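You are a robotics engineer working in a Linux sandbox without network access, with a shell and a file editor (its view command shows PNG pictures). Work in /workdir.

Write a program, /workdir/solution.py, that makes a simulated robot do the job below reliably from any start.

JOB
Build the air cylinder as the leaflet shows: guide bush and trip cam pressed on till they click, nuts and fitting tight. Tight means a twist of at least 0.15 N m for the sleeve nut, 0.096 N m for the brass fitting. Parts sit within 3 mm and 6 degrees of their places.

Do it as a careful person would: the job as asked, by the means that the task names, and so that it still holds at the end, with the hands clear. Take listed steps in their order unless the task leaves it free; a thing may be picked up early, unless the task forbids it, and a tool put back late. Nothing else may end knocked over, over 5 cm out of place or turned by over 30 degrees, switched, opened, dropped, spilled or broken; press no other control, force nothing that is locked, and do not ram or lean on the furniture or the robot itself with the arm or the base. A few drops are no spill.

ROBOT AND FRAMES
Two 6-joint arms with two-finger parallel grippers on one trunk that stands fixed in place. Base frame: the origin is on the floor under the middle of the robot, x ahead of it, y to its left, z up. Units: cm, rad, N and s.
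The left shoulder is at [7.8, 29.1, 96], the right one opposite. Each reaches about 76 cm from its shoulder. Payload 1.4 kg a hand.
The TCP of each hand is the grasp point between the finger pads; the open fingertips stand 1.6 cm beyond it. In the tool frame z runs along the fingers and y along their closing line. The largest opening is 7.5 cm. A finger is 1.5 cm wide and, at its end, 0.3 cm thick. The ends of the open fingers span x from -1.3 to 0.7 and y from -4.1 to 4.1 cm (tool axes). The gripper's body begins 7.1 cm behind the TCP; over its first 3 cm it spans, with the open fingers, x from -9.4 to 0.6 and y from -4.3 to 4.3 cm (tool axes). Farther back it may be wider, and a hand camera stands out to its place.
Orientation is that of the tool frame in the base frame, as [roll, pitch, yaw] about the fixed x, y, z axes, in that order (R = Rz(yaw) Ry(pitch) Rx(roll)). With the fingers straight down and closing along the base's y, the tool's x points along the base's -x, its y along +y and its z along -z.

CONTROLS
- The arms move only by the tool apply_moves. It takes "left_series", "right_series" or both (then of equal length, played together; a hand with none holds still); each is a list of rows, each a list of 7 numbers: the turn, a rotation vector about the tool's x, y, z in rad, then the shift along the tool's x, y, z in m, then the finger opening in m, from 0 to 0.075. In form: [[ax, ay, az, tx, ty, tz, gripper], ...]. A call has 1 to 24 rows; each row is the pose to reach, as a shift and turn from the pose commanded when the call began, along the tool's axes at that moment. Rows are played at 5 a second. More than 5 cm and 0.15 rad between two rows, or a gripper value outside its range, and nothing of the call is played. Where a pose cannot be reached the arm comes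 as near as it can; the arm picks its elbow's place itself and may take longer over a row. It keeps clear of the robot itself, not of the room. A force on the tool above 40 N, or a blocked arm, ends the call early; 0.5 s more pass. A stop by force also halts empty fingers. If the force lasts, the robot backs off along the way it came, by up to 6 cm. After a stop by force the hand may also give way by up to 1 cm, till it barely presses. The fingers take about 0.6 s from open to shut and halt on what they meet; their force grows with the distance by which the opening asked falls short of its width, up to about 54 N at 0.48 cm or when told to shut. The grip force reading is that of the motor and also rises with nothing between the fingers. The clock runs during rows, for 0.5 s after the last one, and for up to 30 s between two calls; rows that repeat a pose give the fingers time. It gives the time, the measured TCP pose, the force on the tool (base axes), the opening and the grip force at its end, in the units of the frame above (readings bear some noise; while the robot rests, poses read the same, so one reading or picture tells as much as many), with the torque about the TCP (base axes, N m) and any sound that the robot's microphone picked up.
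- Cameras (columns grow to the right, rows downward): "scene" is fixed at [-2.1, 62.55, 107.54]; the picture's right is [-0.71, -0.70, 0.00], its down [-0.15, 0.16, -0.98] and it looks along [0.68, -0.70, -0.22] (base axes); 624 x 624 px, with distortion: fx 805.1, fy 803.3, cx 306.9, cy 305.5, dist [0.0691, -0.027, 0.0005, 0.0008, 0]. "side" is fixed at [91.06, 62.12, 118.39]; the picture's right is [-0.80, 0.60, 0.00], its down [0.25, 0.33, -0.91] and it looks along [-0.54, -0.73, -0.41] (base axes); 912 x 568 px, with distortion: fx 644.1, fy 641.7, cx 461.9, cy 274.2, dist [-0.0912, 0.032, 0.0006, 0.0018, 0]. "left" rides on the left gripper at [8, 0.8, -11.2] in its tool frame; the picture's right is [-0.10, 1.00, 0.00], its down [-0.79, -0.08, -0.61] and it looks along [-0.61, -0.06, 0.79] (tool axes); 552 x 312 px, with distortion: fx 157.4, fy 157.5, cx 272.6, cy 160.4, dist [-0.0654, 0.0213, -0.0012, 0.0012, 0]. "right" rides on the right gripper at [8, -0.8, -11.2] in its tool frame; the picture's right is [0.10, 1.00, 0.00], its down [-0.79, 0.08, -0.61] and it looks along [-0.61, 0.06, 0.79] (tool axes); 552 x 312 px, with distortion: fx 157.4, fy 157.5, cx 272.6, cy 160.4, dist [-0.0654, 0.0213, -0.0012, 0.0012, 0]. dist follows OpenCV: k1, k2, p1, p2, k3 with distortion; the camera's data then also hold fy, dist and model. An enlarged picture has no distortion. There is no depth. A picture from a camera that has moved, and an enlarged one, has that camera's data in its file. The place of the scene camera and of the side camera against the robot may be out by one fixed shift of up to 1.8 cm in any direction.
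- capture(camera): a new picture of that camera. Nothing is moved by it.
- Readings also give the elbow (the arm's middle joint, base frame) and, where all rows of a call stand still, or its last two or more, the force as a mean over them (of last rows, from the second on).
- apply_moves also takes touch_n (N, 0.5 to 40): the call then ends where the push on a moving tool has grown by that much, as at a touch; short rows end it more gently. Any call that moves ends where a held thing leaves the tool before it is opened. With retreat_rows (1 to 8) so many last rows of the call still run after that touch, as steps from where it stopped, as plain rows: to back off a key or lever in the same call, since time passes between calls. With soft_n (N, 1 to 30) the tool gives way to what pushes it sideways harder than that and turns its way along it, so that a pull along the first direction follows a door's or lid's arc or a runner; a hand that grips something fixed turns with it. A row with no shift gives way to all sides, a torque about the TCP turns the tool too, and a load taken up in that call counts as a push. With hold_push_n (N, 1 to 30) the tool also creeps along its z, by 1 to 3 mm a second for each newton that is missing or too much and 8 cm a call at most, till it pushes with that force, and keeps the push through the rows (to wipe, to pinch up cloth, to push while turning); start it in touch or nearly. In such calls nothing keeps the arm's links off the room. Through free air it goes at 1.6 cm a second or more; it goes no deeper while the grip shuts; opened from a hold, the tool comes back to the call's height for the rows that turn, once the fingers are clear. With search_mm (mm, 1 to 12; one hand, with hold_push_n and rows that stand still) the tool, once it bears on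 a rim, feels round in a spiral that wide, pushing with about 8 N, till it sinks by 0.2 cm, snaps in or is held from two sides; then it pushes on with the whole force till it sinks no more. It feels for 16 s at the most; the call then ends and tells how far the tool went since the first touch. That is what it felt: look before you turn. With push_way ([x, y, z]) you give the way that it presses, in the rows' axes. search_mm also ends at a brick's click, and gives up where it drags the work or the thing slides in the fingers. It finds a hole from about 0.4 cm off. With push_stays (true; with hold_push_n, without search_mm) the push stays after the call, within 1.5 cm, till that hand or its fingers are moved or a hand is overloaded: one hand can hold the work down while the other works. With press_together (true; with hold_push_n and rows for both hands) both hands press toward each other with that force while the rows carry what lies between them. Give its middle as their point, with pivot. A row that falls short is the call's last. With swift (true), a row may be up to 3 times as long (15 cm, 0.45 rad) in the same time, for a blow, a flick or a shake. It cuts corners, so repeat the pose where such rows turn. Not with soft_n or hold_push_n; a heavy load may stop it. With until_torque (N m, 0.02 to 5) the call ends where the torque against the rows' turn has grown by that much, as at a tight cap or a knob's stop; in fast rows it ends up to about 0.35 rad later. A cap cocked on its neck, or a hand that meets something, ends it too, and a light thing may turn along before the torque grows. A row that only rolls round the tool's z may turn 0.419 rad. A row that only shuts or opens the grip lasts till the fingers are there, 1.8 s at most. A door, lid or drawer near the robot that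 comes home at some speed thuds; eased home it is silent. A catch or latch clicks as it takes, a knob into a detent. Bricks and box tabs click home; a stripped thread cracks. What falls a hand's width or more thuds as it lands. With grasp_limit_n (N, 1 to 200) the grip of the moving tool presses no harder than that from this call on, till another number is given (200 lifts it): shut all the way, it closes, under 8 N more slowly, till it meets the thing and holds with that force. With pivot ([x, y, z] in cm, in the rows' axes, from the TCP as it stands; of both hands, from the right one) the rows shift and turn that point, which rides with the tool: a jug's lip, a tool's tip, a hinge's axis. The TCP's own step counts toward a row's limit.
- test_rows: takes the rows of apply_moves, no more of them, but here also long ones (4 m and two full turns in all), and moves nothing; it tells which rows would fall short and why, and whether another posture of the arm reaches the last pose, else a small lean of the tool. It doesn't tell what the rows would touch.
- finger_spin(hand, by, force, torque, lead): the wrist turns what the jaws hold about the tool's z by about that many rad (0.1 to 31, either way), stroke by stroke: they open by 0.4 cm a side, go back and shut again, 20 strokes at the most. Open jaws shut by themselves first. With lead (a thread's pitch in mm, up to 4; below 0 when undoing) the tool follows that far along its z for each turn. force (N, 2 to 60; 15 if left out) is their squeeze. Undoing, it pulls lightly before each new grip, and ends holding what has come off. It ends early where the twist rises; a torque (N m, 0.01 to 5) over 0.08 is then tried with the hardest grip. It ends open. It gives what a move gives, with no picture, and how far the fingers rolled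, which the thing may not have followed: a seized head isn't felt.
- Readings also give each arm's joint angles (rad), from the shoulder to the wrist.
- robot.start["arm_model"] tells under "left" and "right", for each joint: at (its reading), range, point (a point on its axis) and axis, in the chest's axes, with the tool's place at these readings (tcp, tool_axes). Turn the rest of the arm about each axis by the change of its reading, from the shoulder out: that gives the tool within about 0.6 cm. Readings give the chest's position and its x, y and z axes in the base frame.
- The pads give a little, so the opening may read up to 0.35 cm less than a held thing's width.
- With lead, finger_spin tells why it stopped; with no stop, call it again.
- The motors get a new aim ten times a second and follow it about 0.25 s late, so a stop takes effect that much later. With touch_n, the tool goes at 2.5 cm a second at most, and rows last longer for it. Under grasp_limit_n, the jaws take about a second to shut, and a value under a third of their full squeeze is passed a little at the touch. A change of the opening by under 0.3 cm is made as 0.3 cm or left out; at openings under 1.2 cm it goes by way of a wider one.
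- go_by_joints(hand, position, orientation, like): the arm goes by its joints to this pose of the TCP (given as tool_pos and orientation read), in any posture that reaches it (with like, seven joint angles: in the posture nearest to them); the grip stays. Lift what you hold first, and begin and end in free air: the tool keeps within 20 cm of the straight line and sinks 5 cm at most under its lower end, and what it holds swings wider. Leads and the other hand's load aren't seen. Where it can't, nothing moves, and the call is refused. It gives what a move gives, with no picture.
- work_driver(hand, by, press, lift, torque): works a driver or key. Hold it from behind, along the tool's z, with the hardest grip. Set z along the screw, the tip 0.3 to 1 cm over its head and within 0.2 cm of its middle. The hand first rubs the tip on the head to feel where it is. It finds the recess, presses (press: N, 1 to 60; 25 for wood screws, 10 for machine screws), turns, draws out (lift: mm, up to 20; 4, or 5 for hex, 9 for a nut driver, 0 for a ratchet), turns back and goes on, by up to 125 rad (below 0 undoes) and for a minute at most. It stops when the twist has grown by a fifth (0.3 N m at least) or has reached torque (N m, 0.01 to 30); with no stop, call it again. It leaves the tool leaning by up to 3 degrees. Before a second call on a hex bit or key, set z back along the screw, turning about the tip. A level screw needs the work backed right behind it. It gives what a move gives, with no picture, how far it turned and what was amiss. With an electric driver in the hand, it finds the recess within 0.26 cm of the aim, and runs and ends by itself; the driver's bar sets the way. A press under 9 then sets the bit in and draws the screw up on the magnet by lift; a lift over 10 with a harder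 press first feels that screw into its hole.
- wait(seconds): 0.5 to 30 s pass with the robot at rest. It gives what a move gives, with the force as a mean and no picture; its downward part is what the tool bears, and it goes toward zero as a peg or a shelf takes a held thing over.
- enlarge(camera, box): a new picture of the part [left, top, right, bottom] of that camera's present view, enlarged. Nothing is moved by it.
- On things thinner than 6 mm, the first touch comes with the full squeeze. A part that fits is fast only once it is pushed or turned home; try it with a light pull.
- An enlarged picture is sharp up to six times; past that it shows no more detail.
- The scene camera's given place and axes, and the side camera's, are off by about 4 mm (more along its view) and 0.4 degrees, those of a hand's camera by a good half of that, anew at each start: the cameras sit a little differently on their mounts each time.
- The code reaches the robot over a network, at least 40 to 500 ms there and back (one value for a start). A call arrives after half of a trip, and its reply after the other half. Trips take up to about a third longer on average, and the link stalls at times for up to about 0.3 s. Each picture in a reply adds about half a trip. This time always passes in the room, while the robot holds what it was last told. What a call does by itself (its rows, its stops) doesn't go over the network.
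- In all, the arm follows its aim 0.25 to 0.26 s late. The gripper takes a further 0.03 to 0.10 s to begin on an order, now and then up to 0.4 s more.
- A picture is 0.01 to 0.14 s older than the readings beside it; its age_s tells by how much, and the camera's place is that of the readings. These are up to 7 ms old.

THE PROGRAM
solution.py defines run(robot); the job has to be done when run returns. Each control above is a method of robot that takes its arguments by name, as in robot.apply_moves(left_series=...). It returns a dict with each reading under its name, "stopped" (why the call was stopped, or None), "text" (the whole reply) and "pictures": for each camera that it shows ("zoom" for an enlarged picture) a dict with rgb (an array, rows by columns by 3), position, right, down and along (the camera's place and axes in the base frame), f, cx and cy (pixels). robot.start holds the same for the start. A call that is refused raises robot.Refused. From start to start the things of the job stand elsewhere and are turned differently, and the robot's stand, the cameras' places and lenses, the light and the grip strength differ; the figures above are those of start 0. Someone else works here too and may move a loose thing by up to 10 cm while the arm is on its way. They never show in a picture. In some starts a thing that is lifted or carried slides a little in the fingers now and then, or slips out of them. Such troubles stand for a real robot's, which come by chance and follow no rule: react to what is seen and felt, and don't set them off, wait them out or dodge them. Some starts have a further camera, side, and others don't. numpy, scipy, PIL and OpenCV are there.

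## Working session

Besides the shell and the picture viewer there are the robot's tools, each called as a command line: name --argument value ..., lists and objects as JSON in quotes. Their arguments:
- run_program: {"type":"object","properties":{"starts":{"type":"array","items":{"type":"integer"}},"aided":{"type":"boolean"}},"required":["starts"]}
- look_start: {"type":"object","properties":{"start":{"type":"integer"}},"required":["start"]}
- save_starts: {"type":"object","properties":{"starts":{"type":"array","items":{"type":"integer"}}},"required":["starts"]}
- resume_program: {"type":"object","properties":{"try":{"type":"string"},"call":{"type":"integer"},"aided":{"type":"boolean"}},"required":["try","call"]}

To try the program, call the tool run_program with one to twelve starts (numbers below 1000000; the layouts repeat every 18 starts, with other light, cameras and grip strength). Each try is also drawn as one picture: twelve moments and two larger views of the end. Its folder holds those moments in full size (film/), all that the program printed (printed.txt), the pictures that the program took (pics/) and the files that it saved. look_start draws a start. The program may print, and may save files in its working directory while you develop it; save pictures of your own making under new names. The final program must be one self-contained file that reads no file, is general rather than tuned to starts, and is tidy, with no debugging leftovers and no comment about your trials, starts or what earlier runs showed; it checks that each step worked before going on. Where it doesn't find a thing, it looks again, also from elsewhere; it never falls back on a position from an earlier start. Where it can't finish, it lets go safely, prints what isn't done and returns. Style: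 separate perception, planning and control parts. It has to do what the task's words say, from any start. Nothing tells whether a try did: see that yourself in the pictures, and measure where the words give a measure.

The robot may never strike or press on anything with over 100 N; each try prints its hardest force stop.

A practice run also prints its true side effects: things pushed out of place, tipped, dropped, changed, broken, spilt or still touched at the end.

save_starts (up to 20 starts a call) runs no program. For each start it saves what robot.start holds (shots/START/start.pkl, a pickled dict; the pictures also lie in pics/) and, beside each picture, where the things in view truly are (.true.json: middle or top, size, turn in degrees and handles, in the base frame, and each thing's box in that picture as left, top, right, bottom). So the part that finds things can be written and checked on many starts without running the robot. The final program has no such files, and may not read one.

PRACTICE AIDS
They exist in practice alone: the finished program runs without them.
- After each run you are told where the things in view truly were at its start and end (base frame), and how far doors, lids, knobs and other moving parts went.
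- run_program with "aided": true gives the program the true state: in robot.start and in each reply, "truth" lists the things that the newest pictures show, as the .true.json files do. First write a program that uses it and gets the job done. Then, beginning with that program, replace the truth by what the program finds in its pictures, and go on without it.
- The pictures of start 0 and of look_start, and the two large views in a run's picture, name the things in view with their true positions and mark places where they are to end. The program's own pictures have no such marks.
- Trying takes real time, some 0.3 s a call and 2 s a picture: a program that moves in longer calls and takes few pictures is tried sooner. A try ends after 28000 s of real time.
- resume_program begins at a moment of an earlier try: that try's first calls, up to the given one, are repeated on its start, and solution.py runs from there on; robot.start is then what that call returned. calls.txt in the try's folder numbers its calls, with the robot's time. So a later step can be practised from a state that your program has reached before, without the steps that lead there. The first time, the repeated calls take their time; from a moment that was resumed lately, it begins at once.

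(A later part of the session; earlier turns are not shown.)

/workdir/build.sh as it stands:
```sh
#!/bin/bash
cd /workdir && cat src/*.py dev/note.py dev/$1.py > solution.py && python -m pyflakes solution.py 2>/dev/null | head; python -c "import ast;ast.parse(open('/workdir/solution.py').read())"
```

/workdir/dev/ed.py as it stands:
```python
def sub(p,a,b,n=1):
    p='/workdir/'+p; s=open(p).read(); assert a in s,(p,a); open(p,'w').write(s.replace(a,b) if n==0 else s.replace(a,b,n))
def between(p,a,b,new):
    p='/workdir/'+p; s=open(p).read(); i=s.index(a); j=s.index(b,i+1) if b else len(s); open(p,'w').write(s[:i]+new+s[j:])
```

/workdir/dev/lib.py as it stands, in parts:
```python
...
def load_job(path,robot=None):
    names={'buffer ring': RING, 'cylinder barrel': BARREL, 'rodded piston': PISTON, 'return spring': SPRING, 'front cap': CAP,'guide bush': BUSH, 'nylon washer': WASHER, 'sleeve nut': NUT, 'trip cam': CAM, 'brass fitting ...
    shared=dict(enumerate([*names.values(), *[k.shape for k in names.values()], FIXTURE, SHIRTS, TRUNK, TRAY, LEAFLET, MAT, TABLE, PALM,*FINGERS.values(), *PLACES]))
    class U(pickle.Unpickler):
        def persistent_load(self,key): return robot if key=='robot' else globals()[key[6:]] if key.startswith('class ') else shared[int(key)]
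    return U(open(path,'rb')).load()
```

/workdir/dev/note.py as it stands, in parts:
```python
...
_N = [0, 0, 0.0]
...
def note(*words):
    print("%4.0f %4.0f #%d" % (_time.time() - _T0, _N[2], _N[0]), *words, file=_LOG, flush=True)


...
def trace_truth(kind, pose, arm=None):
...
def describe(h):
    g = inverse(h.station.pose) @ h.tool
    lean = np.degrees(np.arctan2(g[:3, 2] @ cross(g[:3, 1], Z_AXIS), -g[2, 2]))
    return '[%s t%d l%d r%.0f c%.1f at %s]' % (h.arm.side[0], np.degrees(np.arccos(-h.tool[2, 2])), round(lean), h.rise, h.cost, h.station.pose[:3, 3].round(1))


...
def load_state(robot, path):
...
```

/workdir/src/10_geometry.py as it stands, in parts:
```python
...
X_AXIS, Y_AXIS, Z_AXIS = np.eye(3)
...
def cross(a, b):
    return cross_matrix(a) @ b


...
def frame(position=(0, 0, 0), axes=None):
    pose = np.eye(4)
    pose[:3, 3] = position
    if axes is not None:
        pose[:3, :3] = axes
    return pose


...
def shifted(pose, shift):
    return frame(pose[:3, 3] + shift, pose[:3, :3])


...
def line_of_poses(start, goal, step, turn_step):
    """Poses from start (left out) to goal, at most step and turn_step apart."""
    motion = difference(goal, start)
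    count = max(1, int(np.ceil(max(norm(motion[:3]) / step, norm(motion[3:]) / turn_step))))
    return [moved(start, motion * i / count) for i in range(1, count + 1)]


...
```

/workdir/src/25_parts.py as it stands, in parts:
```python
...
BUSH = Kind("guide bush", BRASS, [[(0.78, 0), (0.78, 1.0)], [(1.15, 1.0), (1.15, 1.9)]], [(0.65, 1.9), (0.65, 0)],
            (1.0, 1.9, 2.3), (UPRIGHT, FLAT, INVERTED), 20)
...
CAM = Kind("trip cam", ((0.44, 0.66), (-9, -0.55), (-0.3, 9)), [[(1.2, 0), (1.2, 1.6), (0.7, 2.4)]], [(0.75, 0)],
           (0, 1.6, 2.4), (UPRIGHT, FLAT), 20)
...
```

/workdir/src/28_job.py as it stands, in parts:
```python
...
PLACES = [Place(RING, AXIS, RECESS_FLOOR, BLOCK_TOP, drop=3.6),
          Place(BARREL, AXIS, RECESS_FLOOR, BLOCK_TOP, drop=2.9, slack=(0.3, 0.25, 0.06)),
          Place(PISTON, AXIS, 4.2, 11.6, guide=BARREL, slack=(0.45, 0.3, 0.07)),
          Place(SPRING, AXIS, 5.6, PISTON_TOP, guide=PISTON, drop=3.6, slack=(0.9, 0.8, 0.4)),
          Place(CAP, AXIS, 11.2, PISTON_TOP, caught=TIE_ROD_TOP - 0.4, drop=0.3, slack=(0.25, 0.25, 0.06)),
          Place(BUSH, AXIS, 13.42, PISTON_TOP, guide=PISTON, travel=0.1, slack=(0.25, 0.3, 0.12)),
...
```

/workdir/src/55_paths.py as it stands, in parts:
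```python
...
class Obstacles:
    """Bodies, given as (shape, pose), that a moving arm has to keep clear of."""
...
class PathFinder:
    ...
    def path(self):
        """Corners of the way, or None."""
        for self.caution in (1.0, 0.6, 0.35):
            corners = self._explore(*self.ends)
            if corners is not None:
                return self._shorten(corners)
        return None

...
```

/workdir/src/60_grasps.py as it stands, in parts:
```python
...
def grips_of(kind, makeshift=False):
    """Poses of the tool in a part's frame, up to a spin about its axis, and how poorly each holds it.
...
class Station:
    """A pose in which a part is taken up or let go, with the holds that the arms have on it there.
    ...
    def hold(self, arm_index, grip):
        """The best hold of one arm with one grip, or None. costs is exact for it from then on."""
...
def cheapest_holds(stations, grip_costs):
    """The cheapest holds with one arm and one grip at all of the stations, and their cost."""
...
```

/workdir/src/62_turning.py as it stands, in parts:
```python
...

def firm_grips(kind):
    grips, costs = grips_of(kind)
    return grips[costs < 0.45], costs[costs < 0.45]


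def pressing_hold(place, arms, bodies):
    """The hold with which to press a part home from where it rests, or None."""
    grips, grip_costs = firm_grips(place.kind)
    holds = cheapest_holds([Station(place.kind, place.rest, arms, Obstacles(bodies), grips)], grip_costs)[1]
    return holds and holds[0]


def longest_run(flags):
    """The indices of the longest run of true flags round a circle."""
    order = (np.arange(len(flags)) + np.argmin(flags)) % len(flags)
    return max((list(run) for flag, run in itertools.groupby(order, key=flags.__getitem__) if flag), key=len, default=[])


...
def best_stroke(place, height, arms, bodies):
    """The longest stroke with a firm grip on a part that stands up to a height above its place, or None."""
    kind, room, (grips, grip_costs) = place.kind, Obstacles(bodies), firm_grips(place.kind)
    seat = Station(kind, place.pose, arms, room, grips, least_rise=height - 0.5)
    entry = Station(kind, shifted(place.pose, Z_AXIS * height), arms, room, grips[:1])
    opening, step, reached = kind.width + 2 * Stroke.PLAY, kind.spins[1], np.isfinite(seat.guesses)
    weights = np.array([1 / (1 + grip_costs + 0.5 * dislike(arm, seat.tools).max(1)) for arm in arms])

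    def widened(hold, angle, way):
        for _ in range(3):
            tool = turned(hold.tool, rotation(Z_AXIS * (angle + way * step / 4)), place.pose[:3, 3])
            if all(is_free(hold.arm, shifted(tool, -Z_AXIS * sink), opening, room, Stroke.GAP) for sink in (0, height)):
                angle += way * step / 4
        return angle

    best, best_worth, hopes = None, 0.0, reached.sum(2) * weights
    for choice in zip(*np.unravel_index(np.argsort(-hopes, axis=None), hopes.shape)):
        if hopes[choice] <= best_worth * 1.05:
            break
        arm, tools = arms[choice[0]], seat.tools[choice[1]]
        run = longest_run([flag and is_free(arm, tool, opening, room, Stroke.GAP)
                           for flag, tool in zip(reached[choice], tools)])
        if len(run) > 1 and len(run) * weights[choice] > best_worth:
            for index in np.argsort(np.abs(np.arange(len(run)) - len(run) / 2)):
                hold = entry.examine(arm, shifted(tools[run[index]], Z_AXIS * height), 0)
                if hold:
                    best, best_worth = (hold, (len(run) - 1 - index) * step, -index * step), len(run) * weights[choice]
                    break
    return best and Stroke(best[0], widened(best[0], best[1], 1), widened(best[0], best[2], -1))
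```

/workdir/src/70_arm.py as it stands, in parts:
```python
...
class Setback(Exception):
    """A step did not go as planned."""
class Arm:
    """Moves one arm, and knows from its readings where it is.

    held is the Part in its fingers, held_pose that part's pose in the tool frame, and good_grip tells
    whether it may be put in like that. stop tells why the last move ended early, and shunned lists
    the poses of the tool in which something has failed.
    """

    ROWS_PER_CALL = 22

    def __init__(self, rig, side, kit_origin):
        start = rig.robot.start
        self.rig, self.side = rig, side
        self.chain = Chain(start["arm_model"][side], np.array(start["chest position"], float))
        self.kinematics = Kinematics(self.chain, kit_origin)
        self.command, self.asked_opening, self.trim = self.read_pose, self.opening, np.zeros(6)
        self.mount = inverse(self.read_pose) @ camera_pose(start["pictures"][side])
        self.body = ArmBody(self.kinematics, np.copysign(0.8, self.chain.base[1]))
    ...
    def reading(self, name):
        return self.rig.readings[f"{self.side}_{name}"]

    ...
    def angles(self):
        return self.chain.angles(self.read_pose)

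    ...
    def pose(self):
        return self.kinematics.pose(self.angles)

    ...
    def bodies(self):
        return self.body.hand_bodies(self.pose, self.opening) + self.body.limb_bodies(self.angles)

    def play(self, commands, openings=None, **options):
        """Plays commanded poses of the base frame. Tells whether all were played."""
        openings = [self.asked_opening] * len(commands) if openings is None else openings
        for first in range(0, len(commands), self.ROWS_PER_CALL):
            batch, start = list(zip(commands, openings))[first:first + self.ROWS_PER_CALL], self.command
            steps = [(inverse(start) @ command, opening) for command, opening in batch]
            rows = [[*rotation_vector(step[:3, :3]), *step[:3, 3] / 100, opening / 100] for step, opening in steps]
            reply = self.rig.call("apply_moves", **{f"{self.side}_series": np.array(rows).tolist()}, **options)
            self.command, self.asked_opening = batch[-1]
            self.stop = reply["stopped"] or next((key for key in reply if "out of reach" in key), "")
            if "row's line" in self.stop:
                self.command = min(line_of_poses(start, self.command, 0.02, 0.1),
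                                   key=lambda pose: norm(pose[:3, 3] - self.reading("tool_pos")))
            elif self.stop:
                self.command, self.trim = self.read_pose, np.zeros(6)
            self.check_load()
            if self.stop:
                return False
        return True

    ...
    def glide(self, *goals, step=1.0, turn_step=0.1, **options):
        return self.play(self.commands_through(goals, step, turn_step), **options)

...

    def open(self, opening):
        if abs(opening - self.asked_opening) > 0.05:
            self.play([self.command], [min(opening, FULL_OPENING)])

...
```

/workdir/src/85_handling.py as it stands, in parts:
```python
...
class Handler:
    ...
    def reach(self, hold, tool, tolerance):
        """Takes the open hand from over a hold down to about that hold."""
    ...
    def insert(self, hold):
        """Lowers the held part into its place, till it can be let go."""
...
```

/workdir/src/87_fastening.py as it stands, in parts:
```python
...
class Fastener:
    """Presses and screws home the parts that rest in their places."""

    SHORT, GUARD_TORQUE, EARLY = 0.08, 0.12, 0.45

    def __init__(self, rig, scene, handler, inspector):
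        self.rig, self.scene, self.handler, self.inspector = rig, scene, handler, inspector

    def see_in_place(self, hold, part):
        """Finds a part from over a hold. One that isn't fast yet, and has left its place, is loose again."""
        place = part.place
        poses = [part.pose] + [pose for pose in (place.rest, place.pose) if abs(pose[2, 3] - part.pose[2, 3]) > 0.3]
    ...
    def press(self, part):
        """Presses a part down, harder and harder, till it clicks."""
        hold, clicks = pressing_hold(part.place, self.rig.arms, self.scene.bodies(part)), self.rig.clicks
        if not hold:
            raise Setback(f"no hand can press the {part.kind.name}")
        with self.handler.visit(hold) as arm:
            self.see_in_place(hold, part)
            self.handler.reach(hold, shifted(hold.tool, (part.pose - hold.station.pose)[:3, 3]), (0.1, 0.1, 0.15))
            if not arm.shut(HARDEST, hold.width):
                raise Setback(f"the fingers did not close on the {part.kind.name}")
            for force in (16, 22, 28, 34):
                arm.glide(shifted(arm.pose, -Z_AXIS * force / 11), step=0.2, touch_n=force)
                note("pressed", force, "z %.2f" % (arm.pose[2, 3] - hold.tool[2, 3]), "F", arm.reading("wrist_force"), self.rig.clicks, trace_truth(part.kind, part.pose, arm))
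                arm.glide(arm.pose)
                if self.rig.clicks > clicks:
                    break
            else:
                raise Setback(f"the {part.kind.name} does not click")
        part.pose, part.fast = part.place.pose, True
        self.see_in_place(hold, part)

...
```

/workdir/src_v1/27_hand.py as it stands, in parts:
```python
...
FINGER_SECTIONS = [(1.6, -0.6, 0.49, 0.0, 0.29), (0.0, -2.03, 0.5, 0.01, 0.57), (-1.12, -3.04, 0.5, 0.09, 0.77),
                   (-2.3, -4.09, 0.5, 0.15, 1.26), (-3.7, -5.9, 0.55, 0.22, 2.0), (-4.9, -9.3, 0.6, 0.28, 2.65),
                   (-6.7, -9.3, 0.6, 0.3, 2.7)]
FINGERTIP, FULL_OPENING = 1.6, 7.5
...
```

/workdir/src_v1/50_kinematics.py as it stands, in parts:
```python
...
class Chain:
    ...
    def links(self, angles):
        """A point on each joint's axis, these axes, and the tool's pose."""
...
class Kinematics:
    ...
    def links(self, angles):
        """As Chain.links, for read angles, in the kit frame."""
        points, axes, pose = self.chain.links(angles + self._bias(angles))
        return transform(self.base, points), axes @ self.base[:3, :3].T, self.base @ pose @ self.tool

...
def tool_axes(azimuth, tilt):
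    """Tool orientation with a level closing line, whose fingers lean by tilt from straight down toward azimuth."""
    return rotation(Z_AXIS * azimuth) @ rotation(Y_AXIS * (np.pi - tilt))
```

```bash
cd /workdir; export OMP_NUM_THREADS=1
python3 - <<'E'
import sys; sys.path.insert(0,'dev')
from ed import *
between('src/62_turning.py','def firm_grips(kind):','def longest_run(flags):','''def pressing_hold(place, arms, bodies):
    """The most upright hold whose fingertips stand just over a part that rests in its place, or None."""
    leans, top = np.radians(np.arange(-45, 46, 5)), Z_AXIS * (place.kind.height / 2 + 0.3)
    _, back, front, _, _ = FINGER_SECTIONS[0]
    grips = np.array([frame(top, tool_axes(0, lean)) @ frame((-np.interp(lean, (-0.05, 0.05), (back, front)), 0, -FINGERTIP))
                      for lean in leans])
    holds = cheapest_holds([Station(place.kind, place.rest, arms, Obstacles(bodies), grips)], 4 * np.abs(leans))[1]
    return holds and holds[0]


''')
sub('src/62_turning.py','''    kind, room, (grips, grip_costs) = place.kind, Obstacles(bodies), firm_grips(place.kind)
''','''    kind, room, (grips, grip_costs) = place.kind, Obstacles(bodies), grips_of(place.kind)
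    grips, grip_costs = grips[grip_costs < 0.45], grip_costs[grip_costs < 0.45]
''')
sub('src/70_arm.py','''    def open(self, opening):''','''    def bear_down(self, point, forces):
        """Pushes straight down at a point that the hand touches, with one force after the other, until
        a click is heard. Each soft joint is sent as far beyond its angle as its load will bend it back."""
        rest, clicks = self.chain.angles(self.command), self.rig.clicks
        points, axes, _ = self.kinematics.links(self.angles)
        bends, borne = -np.cross(axes, point - points)[:, 2] / 100 / self.STIFFNESS, 0
        for force in forces:
            ramp = [*np.arange(borne, force, 2.0), force, force, force]
            played, borne = self.play([self.chain.pose(rest + bends * push) for push in ramp]), force
            note("bear", force, "F", self.reading("wrist_force"), "T", self.reading("torque"), "at", self.pose[:3, 3], self.rig.clicks, trace_truth(BUSH, frame(point), self), trace_truth(CAM, frame(point), self))
            if not played or self.rig.clicks > clicks:
                break
        self.play(line_of_poses(self.command, self.chain.pose(rest), 0.7, 0.04))

    def open(self, opening):''')
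sub('src/70_arm.py','''    ROWS_PER_CALL = 22
''','''    ROWS_PER_CALL, STIFFNESS = 22, np.array([255, 255, 185, 14, 14, 14])
''')
sub('src/70_arm.py','''opening / 100] for step, opening in steps]''','''min(opening, FULL_OPENING) / 100]
                    for step, opening in steps]''')
sub('src/70_arm.py','''[min(opening, FULL_OPENING)])''','''[opening])''')
between('src/87_fastening.py','''            self.handler.reach(hold, shifted(hold.tool, (part.pose''','''        part.pose, part.fast = part.place.pose, True''','''            tool = shifted(hold.tool, (part.pose - hold.station.pose)[:3, 3])
            top = part.pose[:3, 3] + Z_AXIS * part.kind.height / 2
            self.handler.reach(hold, tool, (0.07, 0.07, 0.15))
            arm.open(self.STRADDLE if part.kind is BUSH else 0.3)
            arm.glide(shifted(tool, -Z_AXIS * 0.35), step=0.2)
            arm.bear_down(top, (8, 11, 14, 17, 20, 24, 28))
            arm.glide(tool)
            if self.rig.clicks == clicks:
                raise Setback(f"the {part.kind.name} does not click")
''')
sub('src/87_fastening.py','''SHORT, GUARD_TORQUE, EARLY = 0.08, 0.12, 0.45''','''STRADDLE, SHORT, GUARD_TORQUE, EARLY = 1.5, 0.08, 0.12, 0.45''')
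E
cat > dev/e14.py <<'E'


def run(robot):
    job = load_state(robot, "/workdir/runs/020_start6/state_6_242.pkl")
    _N[0] = 272
    part = next(p for p in job.scene.parts if p.kind is BUSH)
    part.place = PLACES[5]
    part.pose = shifted(part.place.rest, (0.03, -0.05, 0))
    note(describe(pressing_hold(part.place, job.rig.arms, job.scene.bodies(part))))
    job.fastener.press(part)
E
./build.sh e14; python3 - <<'E'
import sys; sys.path.insert(0,'/workdir/dev')
from lib import *
exec(open('/workdir/dev/note.py').read().split('def describe')[1].split('def view_dict')[0].join(['def describe','']))
for s,f in ((6,'state_6_*'),(0,'state_6_*'),(10,'state_6_*'),(5,'state_6_*')):
    job=load_job(glob.glob(f'/workdir/runs/020_start{s}/{f}')[0])[0]
    for pl in (PLACES[5],PLACES[-2]):
        t=time.time(); h=pressing_hold(pl,job.rig.arms,job.scene.bodies()); print(s,pl.kind.name,describe(h),'%.1f'%(time.time()-t), h.arm.kinematics.angles(h.tool))
E
```

```text
6 guide bush [r t35 l35 r6 c0.5 at [ 0.   0.  14.5]] 0.1 [0.557 0.77  1.056 0.782 0.308 0.442]
6 trip cam [r t35 l35 r2 c0.1 at [ 0.   0.  16.9]] 0.0 [0.526 0.719 1.046 0.785 0.15  0.188]
0 guide bush [l t45 l45 r6 c0.5 at [ 0.   0.  14.5]] 0.0 [-0.436  0.822  1.053  0.502  0.277  0.268]
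0 trip cam [l t45 l45 r2 c0.1 at [ 0.   0.  16.9]] 0.0 [-0.529  0.809  0.971  0.588 -0.157 -0.176]
10 guide bush [r t9 l-10 r6 c0.7 at [ 0.   0.  14.5]] 0.3 [ 0.476  0.642  1.236  1.155 -0.162  1.714]
10 trip cam [r t15 l15 r2 c0.3 at [ 0.   0.  16.9]] 0.0 [0.625 0.669 1.025 1.113 0.035 0.027]
5 guide bush [r t0 l0 r6 c0.4 at [ 0.   0.  14.5]] 0.2 [0.36  0.439 1.52  1.161 0.014 1.065]
5 trip cam [r t0 l0 r2 c0.3 at [ 0.   0.  16.9]] 0.0 [ 0.586  0.32   1.577  1.222  0.012 -1.85 ]
```

```bash
cd /workdir; sed -i 's/np.radians(np.arange(-45, 46, 5)), Z_AXIS/np.radians(np.arange(-40, 66, 5)), Z_AXIS/' src/62_turning.py; ./build.sh e14
```

```text
(no output)
```

resume_program --try "020_start6" --call 272 --aided true

```text
start 6: the program ran to its end; ended at 473 s after 28 calls; force stops 0; side effects: none; picture: runs/022_start6/film.png
truly, at the start (base frame, cm): buffer ring middle [34.3, -6.4, 75.3], turned -135.0 degrees; cylinder barrel middle [38.2, 25.9, 78.6], turned 5.0 degrees; rodded piston middle [62.4, 8.1, 81.0], turned -178.0 degrees; return spring middle [68.3, 23.2, 77.0], turned -98.0 degrees; front cap middle [46.6, 20.4, 76.4], turned -91.0 degrees; nylon washer middle [41.6, 3.8, 75.9], turned -90.0 degrees; nylon washer middle [41.6, -1.4, 75.9], turned -90.0 degrees; nylon washer middle [41.6, -6.6, 75.9], turned -90.0 degrees; nylon washer middle [41.6, -11.8, 75.9], turned -90.0 degrees; guide bush middle [63.7, 13.2, 75.7], turned 79.0 degrees; sleeve nut middle [64.4, -23.2, 75.9], turned -22.0 degrees; sleeve nut middle [46.8, 1.5, 75.9], turned 92.0 degrees; sleeve nut middle [36.9, -16.4, 75.9], turned 14.0 degrees; sleeve nut middle [50.1, -17.2, 75.9], turned -100.0 degrees; trip cam middle [35.3, -21.4,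 76.0], turned -152.0 degrees; brass fitting middle [46.2, -3.9, 75.7], turned 36.0 degrees
truly, at the end (base frame, cm): buffer ring middle [54.1, -4.0, 78.5], turned 108.0 degrees; cylinder barrel middle [54.2, -4.0, 82.2], turned -58.0 degrees; rodded piston middle [54.2, -4.1, 85.2], turned 100.0 degrees; return spring middle [54.2, -4.1, 83.4], turned -176.0 degrees; front cap middle [54.1, -4.0, 87.6], turned -90.0 degrees; nylon washer middle [41.6, 3.8, 75.9], turned -90.0 degrees; nylon washer middle [41.6, -1.4, 75.9], turned -90.0 degrees; nylon washer middle [41.6, -6.6, 75.9], turned -90.0 degrees; nylon washer middle [41.6, -11.8, 75.9], turned -90.0 degrees; guide bush middle [54.1, -4.0, 89.2], turned 52.0 degrees; sleeve nut middle [64.5, -22.9, 75.9], turned 63.0 degrees; sleeve nut middle [47.1, 1.5, 75.9], turned 6.0 degrees; sleeve nut middle [36.9, -16.2, 75.9], turned 101.0 degrees; sleeve nut middle [50.4, -17.3, 75.9], turned -13.0 degrees; trip cam middle [35.3, -21.4, 76.0], turned -153.0 degrees; brass fitting middle [46.5, -4.1, 75.7], turned -37.0 degrees
```

```bash
cd /workdir; sed 's/  */ /g; s/\[ /[/g' runs/022_start6/log.txt | cut -c1-220
```

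```text
 1 377 #272 [r t35 l35 r6 c0.5 at [0. 0. 14.5]]
 4 432 #273 travel left 2 q [0.211 -0.41 1.122 1.184 0.011 0.003] lag [0.067 0.098 -0.141 -0. -0.005 -0.001]
 7 437 #275 travel right 2 q [0.554 0.826 0.736 1.045 0.306 0.442] lag [0.283 0.02 0.082 0.003 -0.001 -0.002]
 9 437 #277 hand right doubt 0.21 share 0.54 found 343 [-0.1 0.064 -0.096 0. 0.001 0.004]
 13 437 #279 lying guide bush merit 0.88 [-0.002 0.013 -0.019 0.004 -0.004 -0. ] | at [0.03 -0.04 14.45] tilt 0.3 | true [0. 0. 14.5] tilt 0
 16 444 #281 settle right [-0.236 0.072 0.168]
 17 446 #282 settle right [-0.076 0.081 -0.024]
 18 448 #283 settle right [-0.084 0.011 -0.123]
 19 449 #284 settle right [0.025 -0.089 -0.084]
 20 451 #285 settle right [0.041 0.031 0.154]
 28 458 #289 bear 8 F [-1.0, -0.4, 12.0] T [0.03, 0.02, 0.0] at [-0.497 -0.056 16.767] 0 | true [0.1 0. 14.5] yaw 53.0 tilt 0 | true [-18.8 -17.4 1.2] yaw -153.0 tilt 0 
 33 460 #290 bear 11 F [-1.2, 0.1, 15.8] T [0.03, 0.0, 0.02] at [-0.545 -0.105 16.647] 0 | true [0.1 0. 14.5] yaw 52.0 tilt 0 | true [-18.8 -17.4 1.2] yaw -153.0 tilt 0 
 37 462 #291 bear 14 F [-2.2, -0.4, 19.1] T [0.01, -0.05, -0.01] at [-0.642 -0.174 16.509] 0 | true [0.1 0. 14.4] yaw 52.0 tilt 1 | true [-18.8 -17.4 1.2] yaw -153.0 tilt 0 
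 41 464 #292 reply: None {'heard': 'snap'}
 41 464 #292 bear 17 F [-2.2, -1.6, 21.3] T [0.08, -0.08, 0.0] at [-0.839 -0.2 16.188] 1 | true [0. 0. 14.4] yaw 52.0 tilt 0 | true [-18.8 -17.4 1.2] yaw -153.0 tilt 0 
 51 470 #298 hand right doubt 0.20 share 0.52 found 323 [0.015 -0.024 0.057 -0. -0.001 0.001]
 53 470 #300 lying guide bush merit 1.07 [-0.004 -0.041 -0.043 -0. -0.004 -0. ] | at [-0. -0.04 14.33] tilt 0.2 | true [0. 0. 14.4] tilt 0
```

```bash
cd /workdir; export OMP_NUM_THREADS=1
cat dev/plantest.py | head -60; cat src/37_finding.py src/35_fitting.py
```

```text
exec(open('dev/lib.py').read())
R=pickle.load(open('dev/truthfit.pkl','rb')); ROOMS=pickle.load(open('dev/rooms.pkl','rb'))
def note(*a): pass
class FakeArm:
    def __init__(s,st,side,o):
        s.side=side; s.chain=Chain(st['arm_model'][side],np.array(st['chest position'],float)); s.kinematics=Kinematics(s.chain,o); s.body=ArmBody(s.kinematics,np.copysign(.8,s.chain.base[1])); s.shunned=[]
def describe(h):
    g=inverse(h.station.pose)@h.tool; lean=np.degrees(np.arctan2(g[:3,2]@cross(g[:3,1],Z_AXIS),-g[2,2]))
    return '%s t%d l%d r%.0f c%.1f'%(h.arm.side[0],np.degrees(np.arccos(-h.tool[2,2])),round(lean),h.rise,h.cost)
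V=os.environ.get("V")
def job(s):
    st,tr,o=shot(s%18); arms=[FakeArm(st,h,o) for h in('left','right')]; out=[]
    room=[(FIXTURE,np.eye(4)),(SHIRTS,np.eye(4)),*zip((TRUNK,TRAY,LEAFLET),ROOMS[s])]
    parts=[[KINDS[r[0]],r[1],None] for r in R[s]]; T0=time.time()
    bodies=lambda p: room+[(q[0].shape,q[1]) for q in parts if q is not p]
    def stroke(p,pl,h):
        t0=time.time(); S=best_stroke(pl,h,arms,bodies(p))
        return ' <NO STROKE>' if not S else ' <%.1f %s%s>'%(S.start-S.end,describe(S.hold).split(' l')[0].replace(' ',''),' %.0fs'%(time.time()-t0) if V else '')
    for i,pl in enumerate(PLACES[:int(os.environ.get("N",99))]):
        p=min((p for p in parts if p[0] is pl.kind and not p[2]),key=lambda p:norm(p[1][:3,3]-pl.pose[:3,3])); t0=time.time()
        C=Carriage(pl,arms,bodies(p)); h=C.first_move(p[1])
        d=pl.kind.name.split()[-1][:4]+(' NONE' if not h else ' %.1f'%sum(a.cost+b.cost for a,b in C.log)+('' if len(C.log)==1 else 'x%d'%len(C.log))+' t%d'%np.degrees(np.arccos(-C.log[-1][1].tool[2,2])))
        if h:
            drop=C.log[-1][1].station.pose[2,3]-pl.rest[2,3]
            if drop>0.01: d+=' d%.1f'%drop
            if h[0].station.pose[2,3]-p[1][2,3]>0.1: d+=' GRAZE'
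        if h and V: d+=' %.0fs '%(time.time()-t0)+' | '.join(describe(a)+' > '+describe(b) for a,b in C.log)
        if pl.twist: d+=stroke(p,pl,pl.travel)
        elif pl.travel:
            H=pressing_hold(pl,arms,bodies(p)); d+=' <press %s>'%(describe(H) if H else 'NONE')
        p[1],p[2]=pl.pose,pl
        if i==13:
            d+=' TIGHTEN'+''.join(stroke(q,q[2],0.15) for q in parts if q[0] is NUT)
        out.append(d+('\n' if V else ''))
    print(s%18,'x%d'%o[0],'%.0fs'%(time.time()-T0),', '.join(out),flush=True)
if __name__=='__main__':
  import multiprocessing as mp
  with mp.Pool(2) as p: p.map(job,[int(a) for a in sys.argv[1:]] or range(18,36),1)


def mat_colour(views):
    """The logarithm of the mat's colour in views of one camera, or None where they show little of it."""
    xs, ys = np.meshgrid(np.arange(*MAT_X) + 0.5, np.arange(*MAT_Y) + 0.5)
    points, colours = np.c_[xs.ravel(), ys.ravel(), np.zeros(xs.size)], []
    for view in views:
        pixels = view.project(points)
        colours.append(sample(view.rgb, pixels[None])[0][view.shows(pixels)].astype(float))
    colours = np.log(np.vstack(colours) + 6)
    colours = colours[(colours[:, 1] - colours[:, 0] > 0.15) & (colours[:, 1] - colours[:, 2] > -0.02)]
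    return np.median(colours, 0) if len(colours) > 20 else None


def tint_of(colours, reference):
    """Redness, blueness and brightness of colours against a reference."""
    red, green, blue = np.moveaxis(np.log(colours.astype(np.float32) + 6) - reference.astype(np.float32), -1, 0)
    return np.stack([red - green, blue - green, green], -1)


class ColourVolume:
    """For a grid of places over the table: how well the views agree that they have a part's colour."""

    STEP = 0.45

    def __init__(self, views, low, high, solids):
        self.low, self.shape = np.array(low, float), np.ceil(np.subtract(high, low) / self.STEP).astype(int)
        points = self.low + np.indices(self.shape).reshape(3, -1).T * self.STEP
        self.open = points[:, 2] > floor_under(points) + 0.1
        self.points, self.groups = points, []
        self.fill(solids)
        references = {camera: mat_colour([view for view in views if view.camera == camera])
                      for camera in {view.camera for view in views}}
        for eye in {tuple(view.eye) for view in views if references[view.camera] is not None}:
            group = sorted((view for view in views if tuple(view.eye) == eye), key=lambda view: view.focal[0])
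            colours, seen = np.zeros((len(points), 3), np.uint8), np.zeros(len(points), bool)
            for view in group:
                pixels = view.project(points)
                shown = np.flatnonzero(view.shows(pixels))
                column, row = (pixels[shown] + 0.5).astype(int).T
                colours[shown], seen[shown] = cv2.blur(view.rgb, (3, 3))[row, column] if view.focal[0] > 300 else view.rgb[row, column], True
            self.groups.append((group[0], tint_of(colours, references[group[0].camera]), seen))

    def fill(self, bodies, margin=0.15):
        """Rules out the places within bodies."""
        for shape, pose in bodies:
            for hull in shape.hulls:
                corners = transform(pose, hull.corners)
                first = np.clip((corners.min(0) - margin - self.low) // self.STEP, 0, self.shape).astype(int)
                last = np.clip((corners.max(0) + margin - self.low) // self.STEP + 1, 0, self.shape).astype(int)
                near = np.arange(len(self.open)).reshape(self.shape)[tuple(map(slice, first, last))].ravel()
                self.open[near[hull.distance(transform(inverse(pose), self.points[near])) < margin]] = False

    def agreement(self, kind, bodies):
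        """For each place the share of the views that see a part's colour there, squared; and as much
        for those places alone whose colour the bodies behind them cannot account for."""
        matches = np.array([seen & ((tints >= kind.tint[:, 0]) & (tints <= kind.tint[:, 1])).all(1)
                            for _, tints, seen in self.groups])
        likely = np.flatnonzero(self.open & (matches.sum(0) >= max(2, len(matches) // 3)))
        agreement, witnesses = np.zeros((2, len(self.points)), np.float32)
        clear = np.array([seen[likely] for _, _, seen in self.groups])
        for shown, (view, _, _) in zip(clear, self.groups):
            shown[shown] = ~hidden_by([*view.blockers, *bodies], self.points[likely[shown]], view.eye)
        agreement[likely] = ((matches[:, likely] & clear).sum(0) / (clear.sum(0) + 0.6)) ** 2
        for match, (view, _, _) in zip(matches, self.groups):
            which = np.flatnonzero(match & (agreement > 0.25))
            behind = view.eye + (self.points[which] - view.eye) * view.eye[2] / (view.eye[2] - self.points[which, 2:])
            witnesses[which] += not kind.grey or (
                ~hidden_by([*view.blockers, *bodies], behind, view.eye, -0.3) & (TABLE.distance(behind - Z_AXIS) < 0))
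        return agreement.reshape(self.shape), agreement * (witnesses >= 2)

    def look_up(self, values, points):
        cells = ((points - self.low) / self.STEP + 0.5).astype(np.int32)
        inside = ((cells >= 0) & (cells < self.shape)).all(-1)
        return np.where(inside, values.take(cells @ np.array(values.strides, np.int32) // values.itemsize, mode="clip"), 0)


def floor_under(points):
    """Height of the table, the mat or the base plate under points."""
    x, y = points[..., 0], points[..., 1]
    on_mat = (x > MAT_X[0]) & (x < MAT_X[1]) & (np.abs(y) < MAT_Y[1])
    return np.where((np.abs(x) < PLATE[0]) & (np.abs(y) < PLATE[1]), PLATE[2], np.where(on_mat, 0, TABLE_Z))


def height_over_floor(kind, pose):
    points = placed(pose, kind.clouds)[0][0][:3].T
    return float((points[:, 2] - floor_under(points)).min())


class PartFinder:
    """Finds loose parts: by their colour where they may be, and by their edges how they lie.

    It looks for them on the table, or else perched anywhere on the cylinder.
    """

    LEAST_MERIT, SURE_MERIT = 0.6, 0.85
    OVER_TABLE, ROUND_CYLINDER = ((-25.5, -33, -0.55), (32, 38, 13)), ((-6, -10, 1.65), (6, 6, 21))

    def __init__(self, views, bodies, perched=False):
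        self.views, self.bodies, self.perched, self.random = views, list(bodies), perched, np.random.default_rng(0)
        self.volume = ColourVolume(views, *(self.ROUND_CYLINDER if perched else self.OVER_TABLE), bodies)

    def find(self, kind, count):
        """The poses of up to so many parts of a kind. Later searches take them as known."""
        (agreement, seeds), found, poses = self.volume.agreement(kind, self.bodies), [], []
        seeds = agreement.ravel() if self.perched else seeds
        proposals = self.propose(kind, agreement, seeds) if seeds.any() else []
        proposals = [pose for pose, score in proposals if score > 0.4 * proposals[0][1]]
        while proposals and len(found) < count + 6 and sum(merit > self.SURE_MERIT for _, merit in found) < count:
            near = [norm(transform(pose, kind.heart) - transform(proposals[0], kind.heart)) < 2.0 for pose in proposals]
            found.append(self.confirm(kind, agreement, list(itertools.compress(proposals, near))))
            proposals = [pose for pose, done in zip(proposals, near) if not done]
        note("find", kind.name, self.perched, trace_found(self, found))
        for pose, merit in sorted(found, key=lambda entry: -entry[1]):
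            apart = all(norm(pose[:3, 3] - other[:3, 3]) > 1.5 for other in poses)
            if merit > self.LEAST_MERIT and len(poses) < count and apart:
                poses.append(pose)
                self.bodies.append((kind.shape, pose))
                self.volume.fill(self.bodies[-1:], 0.35)
        return poses

    def hover(self, kind, pose):
        """How far a pose is above where the part would lie."""
        return 0.0 if self.perched else height_over_floor(kind, pose)

    def filling(self, kind, agreement, places, axes):
        """How much more of its colour there is within a part than round it, for many poses."""
        inner, outer = (self.volume.look_up(agreement, places[:, None] + probes @ axes.transpose(0, 2, 1)).mean(1)
                        for probes in (kind.core, kind.shell))
        return inner - outer

    def propose(self, kind, agreement, seeds):
        """Poses on the table in which a part would fill a patch of its colour, with their scores."""
        random, feet = self.random, kind.corners[::1 + len(kind.corners) // 40]

        def rate(places, axes):
            if not self.perched:
                lowest = places[:, None] + feet @ axes.transpose(0, 2, 1)
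                places = places + Z_AXIS * (floor_under(lowest) - lowest[..., 2]).max(1)[:, None]
            return places, self.filling(kind, agreement, places, axes)

        weights, count, tries = seeds.astype(float) ** 2, int(4000 * kind.radius), 12
        tilts = np.where(random.random(count) < 0.6, random.choice(kind.rests, count), np.arccos(random.uniform(-1, 1, count)))
        axes = Rotation.from_euler("ZYZ", np.c_[random.uniform(0, 7, count), tilts, random.uniform(0, 7, count)]).as_matrix()
        places, scores = rate(self.volume.points[random.choice(len(weights), count, p=weights / weights.sum())]
                              - np.einsum("nij,nj->ni", axes, random.choice(kind.core, count)), axes)
        best = distinct(kind, places, axes, scores, 150)
        places, axes, scores = places[best], axes[best], scores[best]
        for spread in (0.5, 0.5, 0.35, 0.25, 0.15) if best else ():
            turns = random.normal(size=(len(places) * tries, 3)) * spread * (0.6 / kind.radius if kind.radius > 3 else 0)
            new_axes = Rotation.from_rotvec(turns).as_matrix() @ axes.repeat(tries, 0)
            new_places, new_scores = rate(places.repeat(tries, 0) + random.normal(size=turns.shape) * spread, new_axes)
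            pick = new_scores.reshape(-1, tries).argmax(1) + np.arange(len(places)) * tries
            better = new_scores[pick] > scores
            for old, new in ((places, new_places), (axes, new_axes), (scores, new_scores)):
                old[better] = new[pick][better]
        return [(frame(places[i], axes[i]), scores[i]) for i in distinct(kind, places, axes, scores, 120)]

    def confirm(self, kind, agreement, poses):
        """The best pose that a fit from about these poses leads to, and its merit."""
        def merit(fit):
            filling = self.filling(kind, agreement, fit.pose[None, :3, 3], fit.pose[None, :3, :3])[0]
            return (fit.share / kind.clarity * min(1, fit.expected / 60) * np.clip(filling / 0.3, 0, 1) ** 0.5
                    * (1 - 0.4 * np.clip((abs(self.hover(kind, fit.pose)) - 0.1) / 0.5, 0, 1)))

        def rough(start):
            heart = frame(kind.heart)
            start = fit_part(kind.bulk, start @ heart, views[:5], (0.7, 0.45, 0.25), loose, pixel_spacing=6)
            if kind.heart.any():
                return fit_part(kind.shape, start.pose @ inverse(heart), views[:5], (1.0, 0.5, 0.25), loose, pixel_spacing=8)
            return start

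        def polish(starts):
            return max((fit_part(kind.shape, fit.pose, views, (0.3, 0.2, 0.12, 0.07), loose)
                        for fit in sorted(map(rough, starts), key=merit)[-2:]), key=merit)

        centre, loose = transform(poses[0], kind.heart), stiffness(0.6, 0.35)
        views = views_for(kind, self.views, centre, self.bodies)
        resting = [rotation(Z_AXIS * azimuth) @ rotation(Y_AXIS * rest) for rest in kind.rests
                   for azimuth in (kind.SPINS[::3] if 0 < rest < np.pi else [0] if kind.round else kind.SPINS[:6])]
        best = polish(poses[:5] + [frame(centre - axes @ kind.heart, axes) for axes in resting])
        for attempt in range(4):
            if merit(best) < 0.35 or (attempt > 0 and merit(best) > self.SURE_MERIT):
                break
            flips = [best.pose @ frame(2 * kind.heart + Z_AXIS * shift, rotation(X_AXIS * np.pi))
                     for shift in (-1, -0.5, 0, 0.5, 1)]
            nudges = [moved(best.pose, self.random.normal(size=6) * np.repeat([0.4, 0.7 / kind.radius], 3)) for _ in range(6)]
            nudges.append(shifted(best.pose, -Z_AXIS * self.hover(kind, best.pose)))
            best = max(best, polish(nudges if attempt else flips), key=merit)
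        return best.pose, merit(best)


def distinct(kind, places, axes, scores, most):
    """Indices of the best poses, leaving out those much like a better one."""
    chosen, scores, hearts = [], scores.copy(), places + axes @ kind.heart
    while len(chosen) < most and scores.max(initial=0) > 0:
        best = int(np.argmax(scores))
        chosen.append(best)
        near = np.linalg.norm(hearts - hearts[best], axis=1) < 1.5
        likeness = axes[:, :, 2] @ axes[best, :, 2]
        scores[near] *= 0.93
        scores[near & ((np.abs(likeness) if kind.reversible else likeness) > 0.87)] = 0
    return chosen


# =============================================================================================
# Perception: the parts
# =============================================================================================

def views_of(views, point, radius, occluders):
    """Of each group of views from one place the one that shows a ball best, the sharpest first.

    Their blockers are all the bodies that may hide some of the ball.
    """
    best = {}
    for view in views:
        scale, pixel = view.scale_at(point), view.project(point)
        margin = min(pixel.min(), (view.size - 1 - pixel).min()) / scale
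        merit = scale * np.clip(0.5 + 0.5 * margin / radius, 0, 1) ** 2
        if margin > -0.3 * radius and merit > best.get(tuple(view.eye), (0, None))[0]:
            best[tuple(view.eye)] = merit, copy.copy(view)
    for _, view in best.values():
        view.blockers = [(shape, pose) for shape, pose in [*view.blockers, *occluders]
                         if shape.hulls_between(*transform(inverse(pose), [view.eye, point]), radius + 1)]
    return [view for _, view in sorted(best.values(), key=lambda entry: -entry[0])]


def fill_coils(view, point, radius):
    """Makes a view show the red coils within a ball as one solid, since only that has a steady outline."""
    red, green, blue = np.log(cv2.GaussianBlur(view.rgb.astype(np.float32), (0, 0), 0.7) + 6).transpose(2, 0, 1)
    coils = cv2.morphologyEx(np.uint8((red - green > 0.42) & (blue - green > -0.3) & (red > 3.6)), cv2.MORPH_OPEN,
                             np.ones((2, 2), np.uint8) if view.scale_at(point) > 25 else np.ones((1, 1), np.uint8))
    pixels = np.argwhere(coils)[:, ::-1]
    pixels = pixels[np.linalg.norm(pixels - view.project(point), axis=1) < 1.15 * radius * view.scale_at(point)]
    solid = np.zeros_like(view.rgb)
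    if len(pixels) > 5:
        cv2.fillConvexPoly(solid, cv2.convexHull(pixels.astype(np.int32)), (100, 100, 100), cv2.LINE_AA)
    view.tone = solid.astype(np.float32)


def views_for(kind, views, centre, occluders):
    """The views to fit a part of a kind to, when it is about at a place."""
    views = views_of(views, centre, kind.radius, occluders)
    for view in views if kind is SPRING else ():
        fill_coils(view, centre, kind.radius + 0.8)
    return views


def fit_part(shape, pose, views, tolerances, information, prior=None, pixel_spacing=4):
    """Fits a part's edges to the views. information is that of the prior pose, or else of pose."""
    def find_marks(candidate, tolerance):
        return [marks for view in views
                for marks in body_marks(view, shape, candidate, [], tolerance, pixel_spacing=pixel_spacing)]

    return align(pose, find_marks, tolerances, information, prior)


def refit(kind, pose, views, occluders, shift, turn, axes=None):
    """Finds a part that should be at a pose, to within these spreads along and about the given axes.

    Gives the Fit and its merit, which is about 1 where the edges are as clear as usual.
    """
    def merit(fit):
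        return fit.share / kind.clarity * min(1, fit.expected / 60)

    views, information = views_for(kind, views, pose[:3, 3], occluders), stiffness(shift, turn, axes)
    tolerances = narrowing(min(0.6, 1.5 * np.max(shift) + 0.5 * np.max(turn) * kind.radius), 0.05)
    best = fit_part(kind.shape, pose, views, tolerances, information)
    scatter, random = np.linalg.cholesky(np.linalg.inv(information)), np.random.default_rng(0)
    for _ in range(10):
        if merit(best) > 0.95:
            break
        start = moved(pose, 1.5 * scatter @ random.normal(size=6))
        best = max(best, fit_part(kind.shape, start, views, tolerances, information, pose), key=merit)
    trace_fit(kind, best, views)
    return best, merit(best)


def likeliest(kind, poses, views, occluders, shift, turn):
    """Refits a part to poses, the most probable first, till one is plainly right. Gives a pose and its merit."""
    found = []
    for pose in poses:
        fit, merit = refit(kind, pose, views, occluders, shift, turn)
        if not found or merit > found[-1][1] + 0.08:
            found.append((fit.pose, merit))
        if merit > 0.88:
            break
    return found[-1]
```

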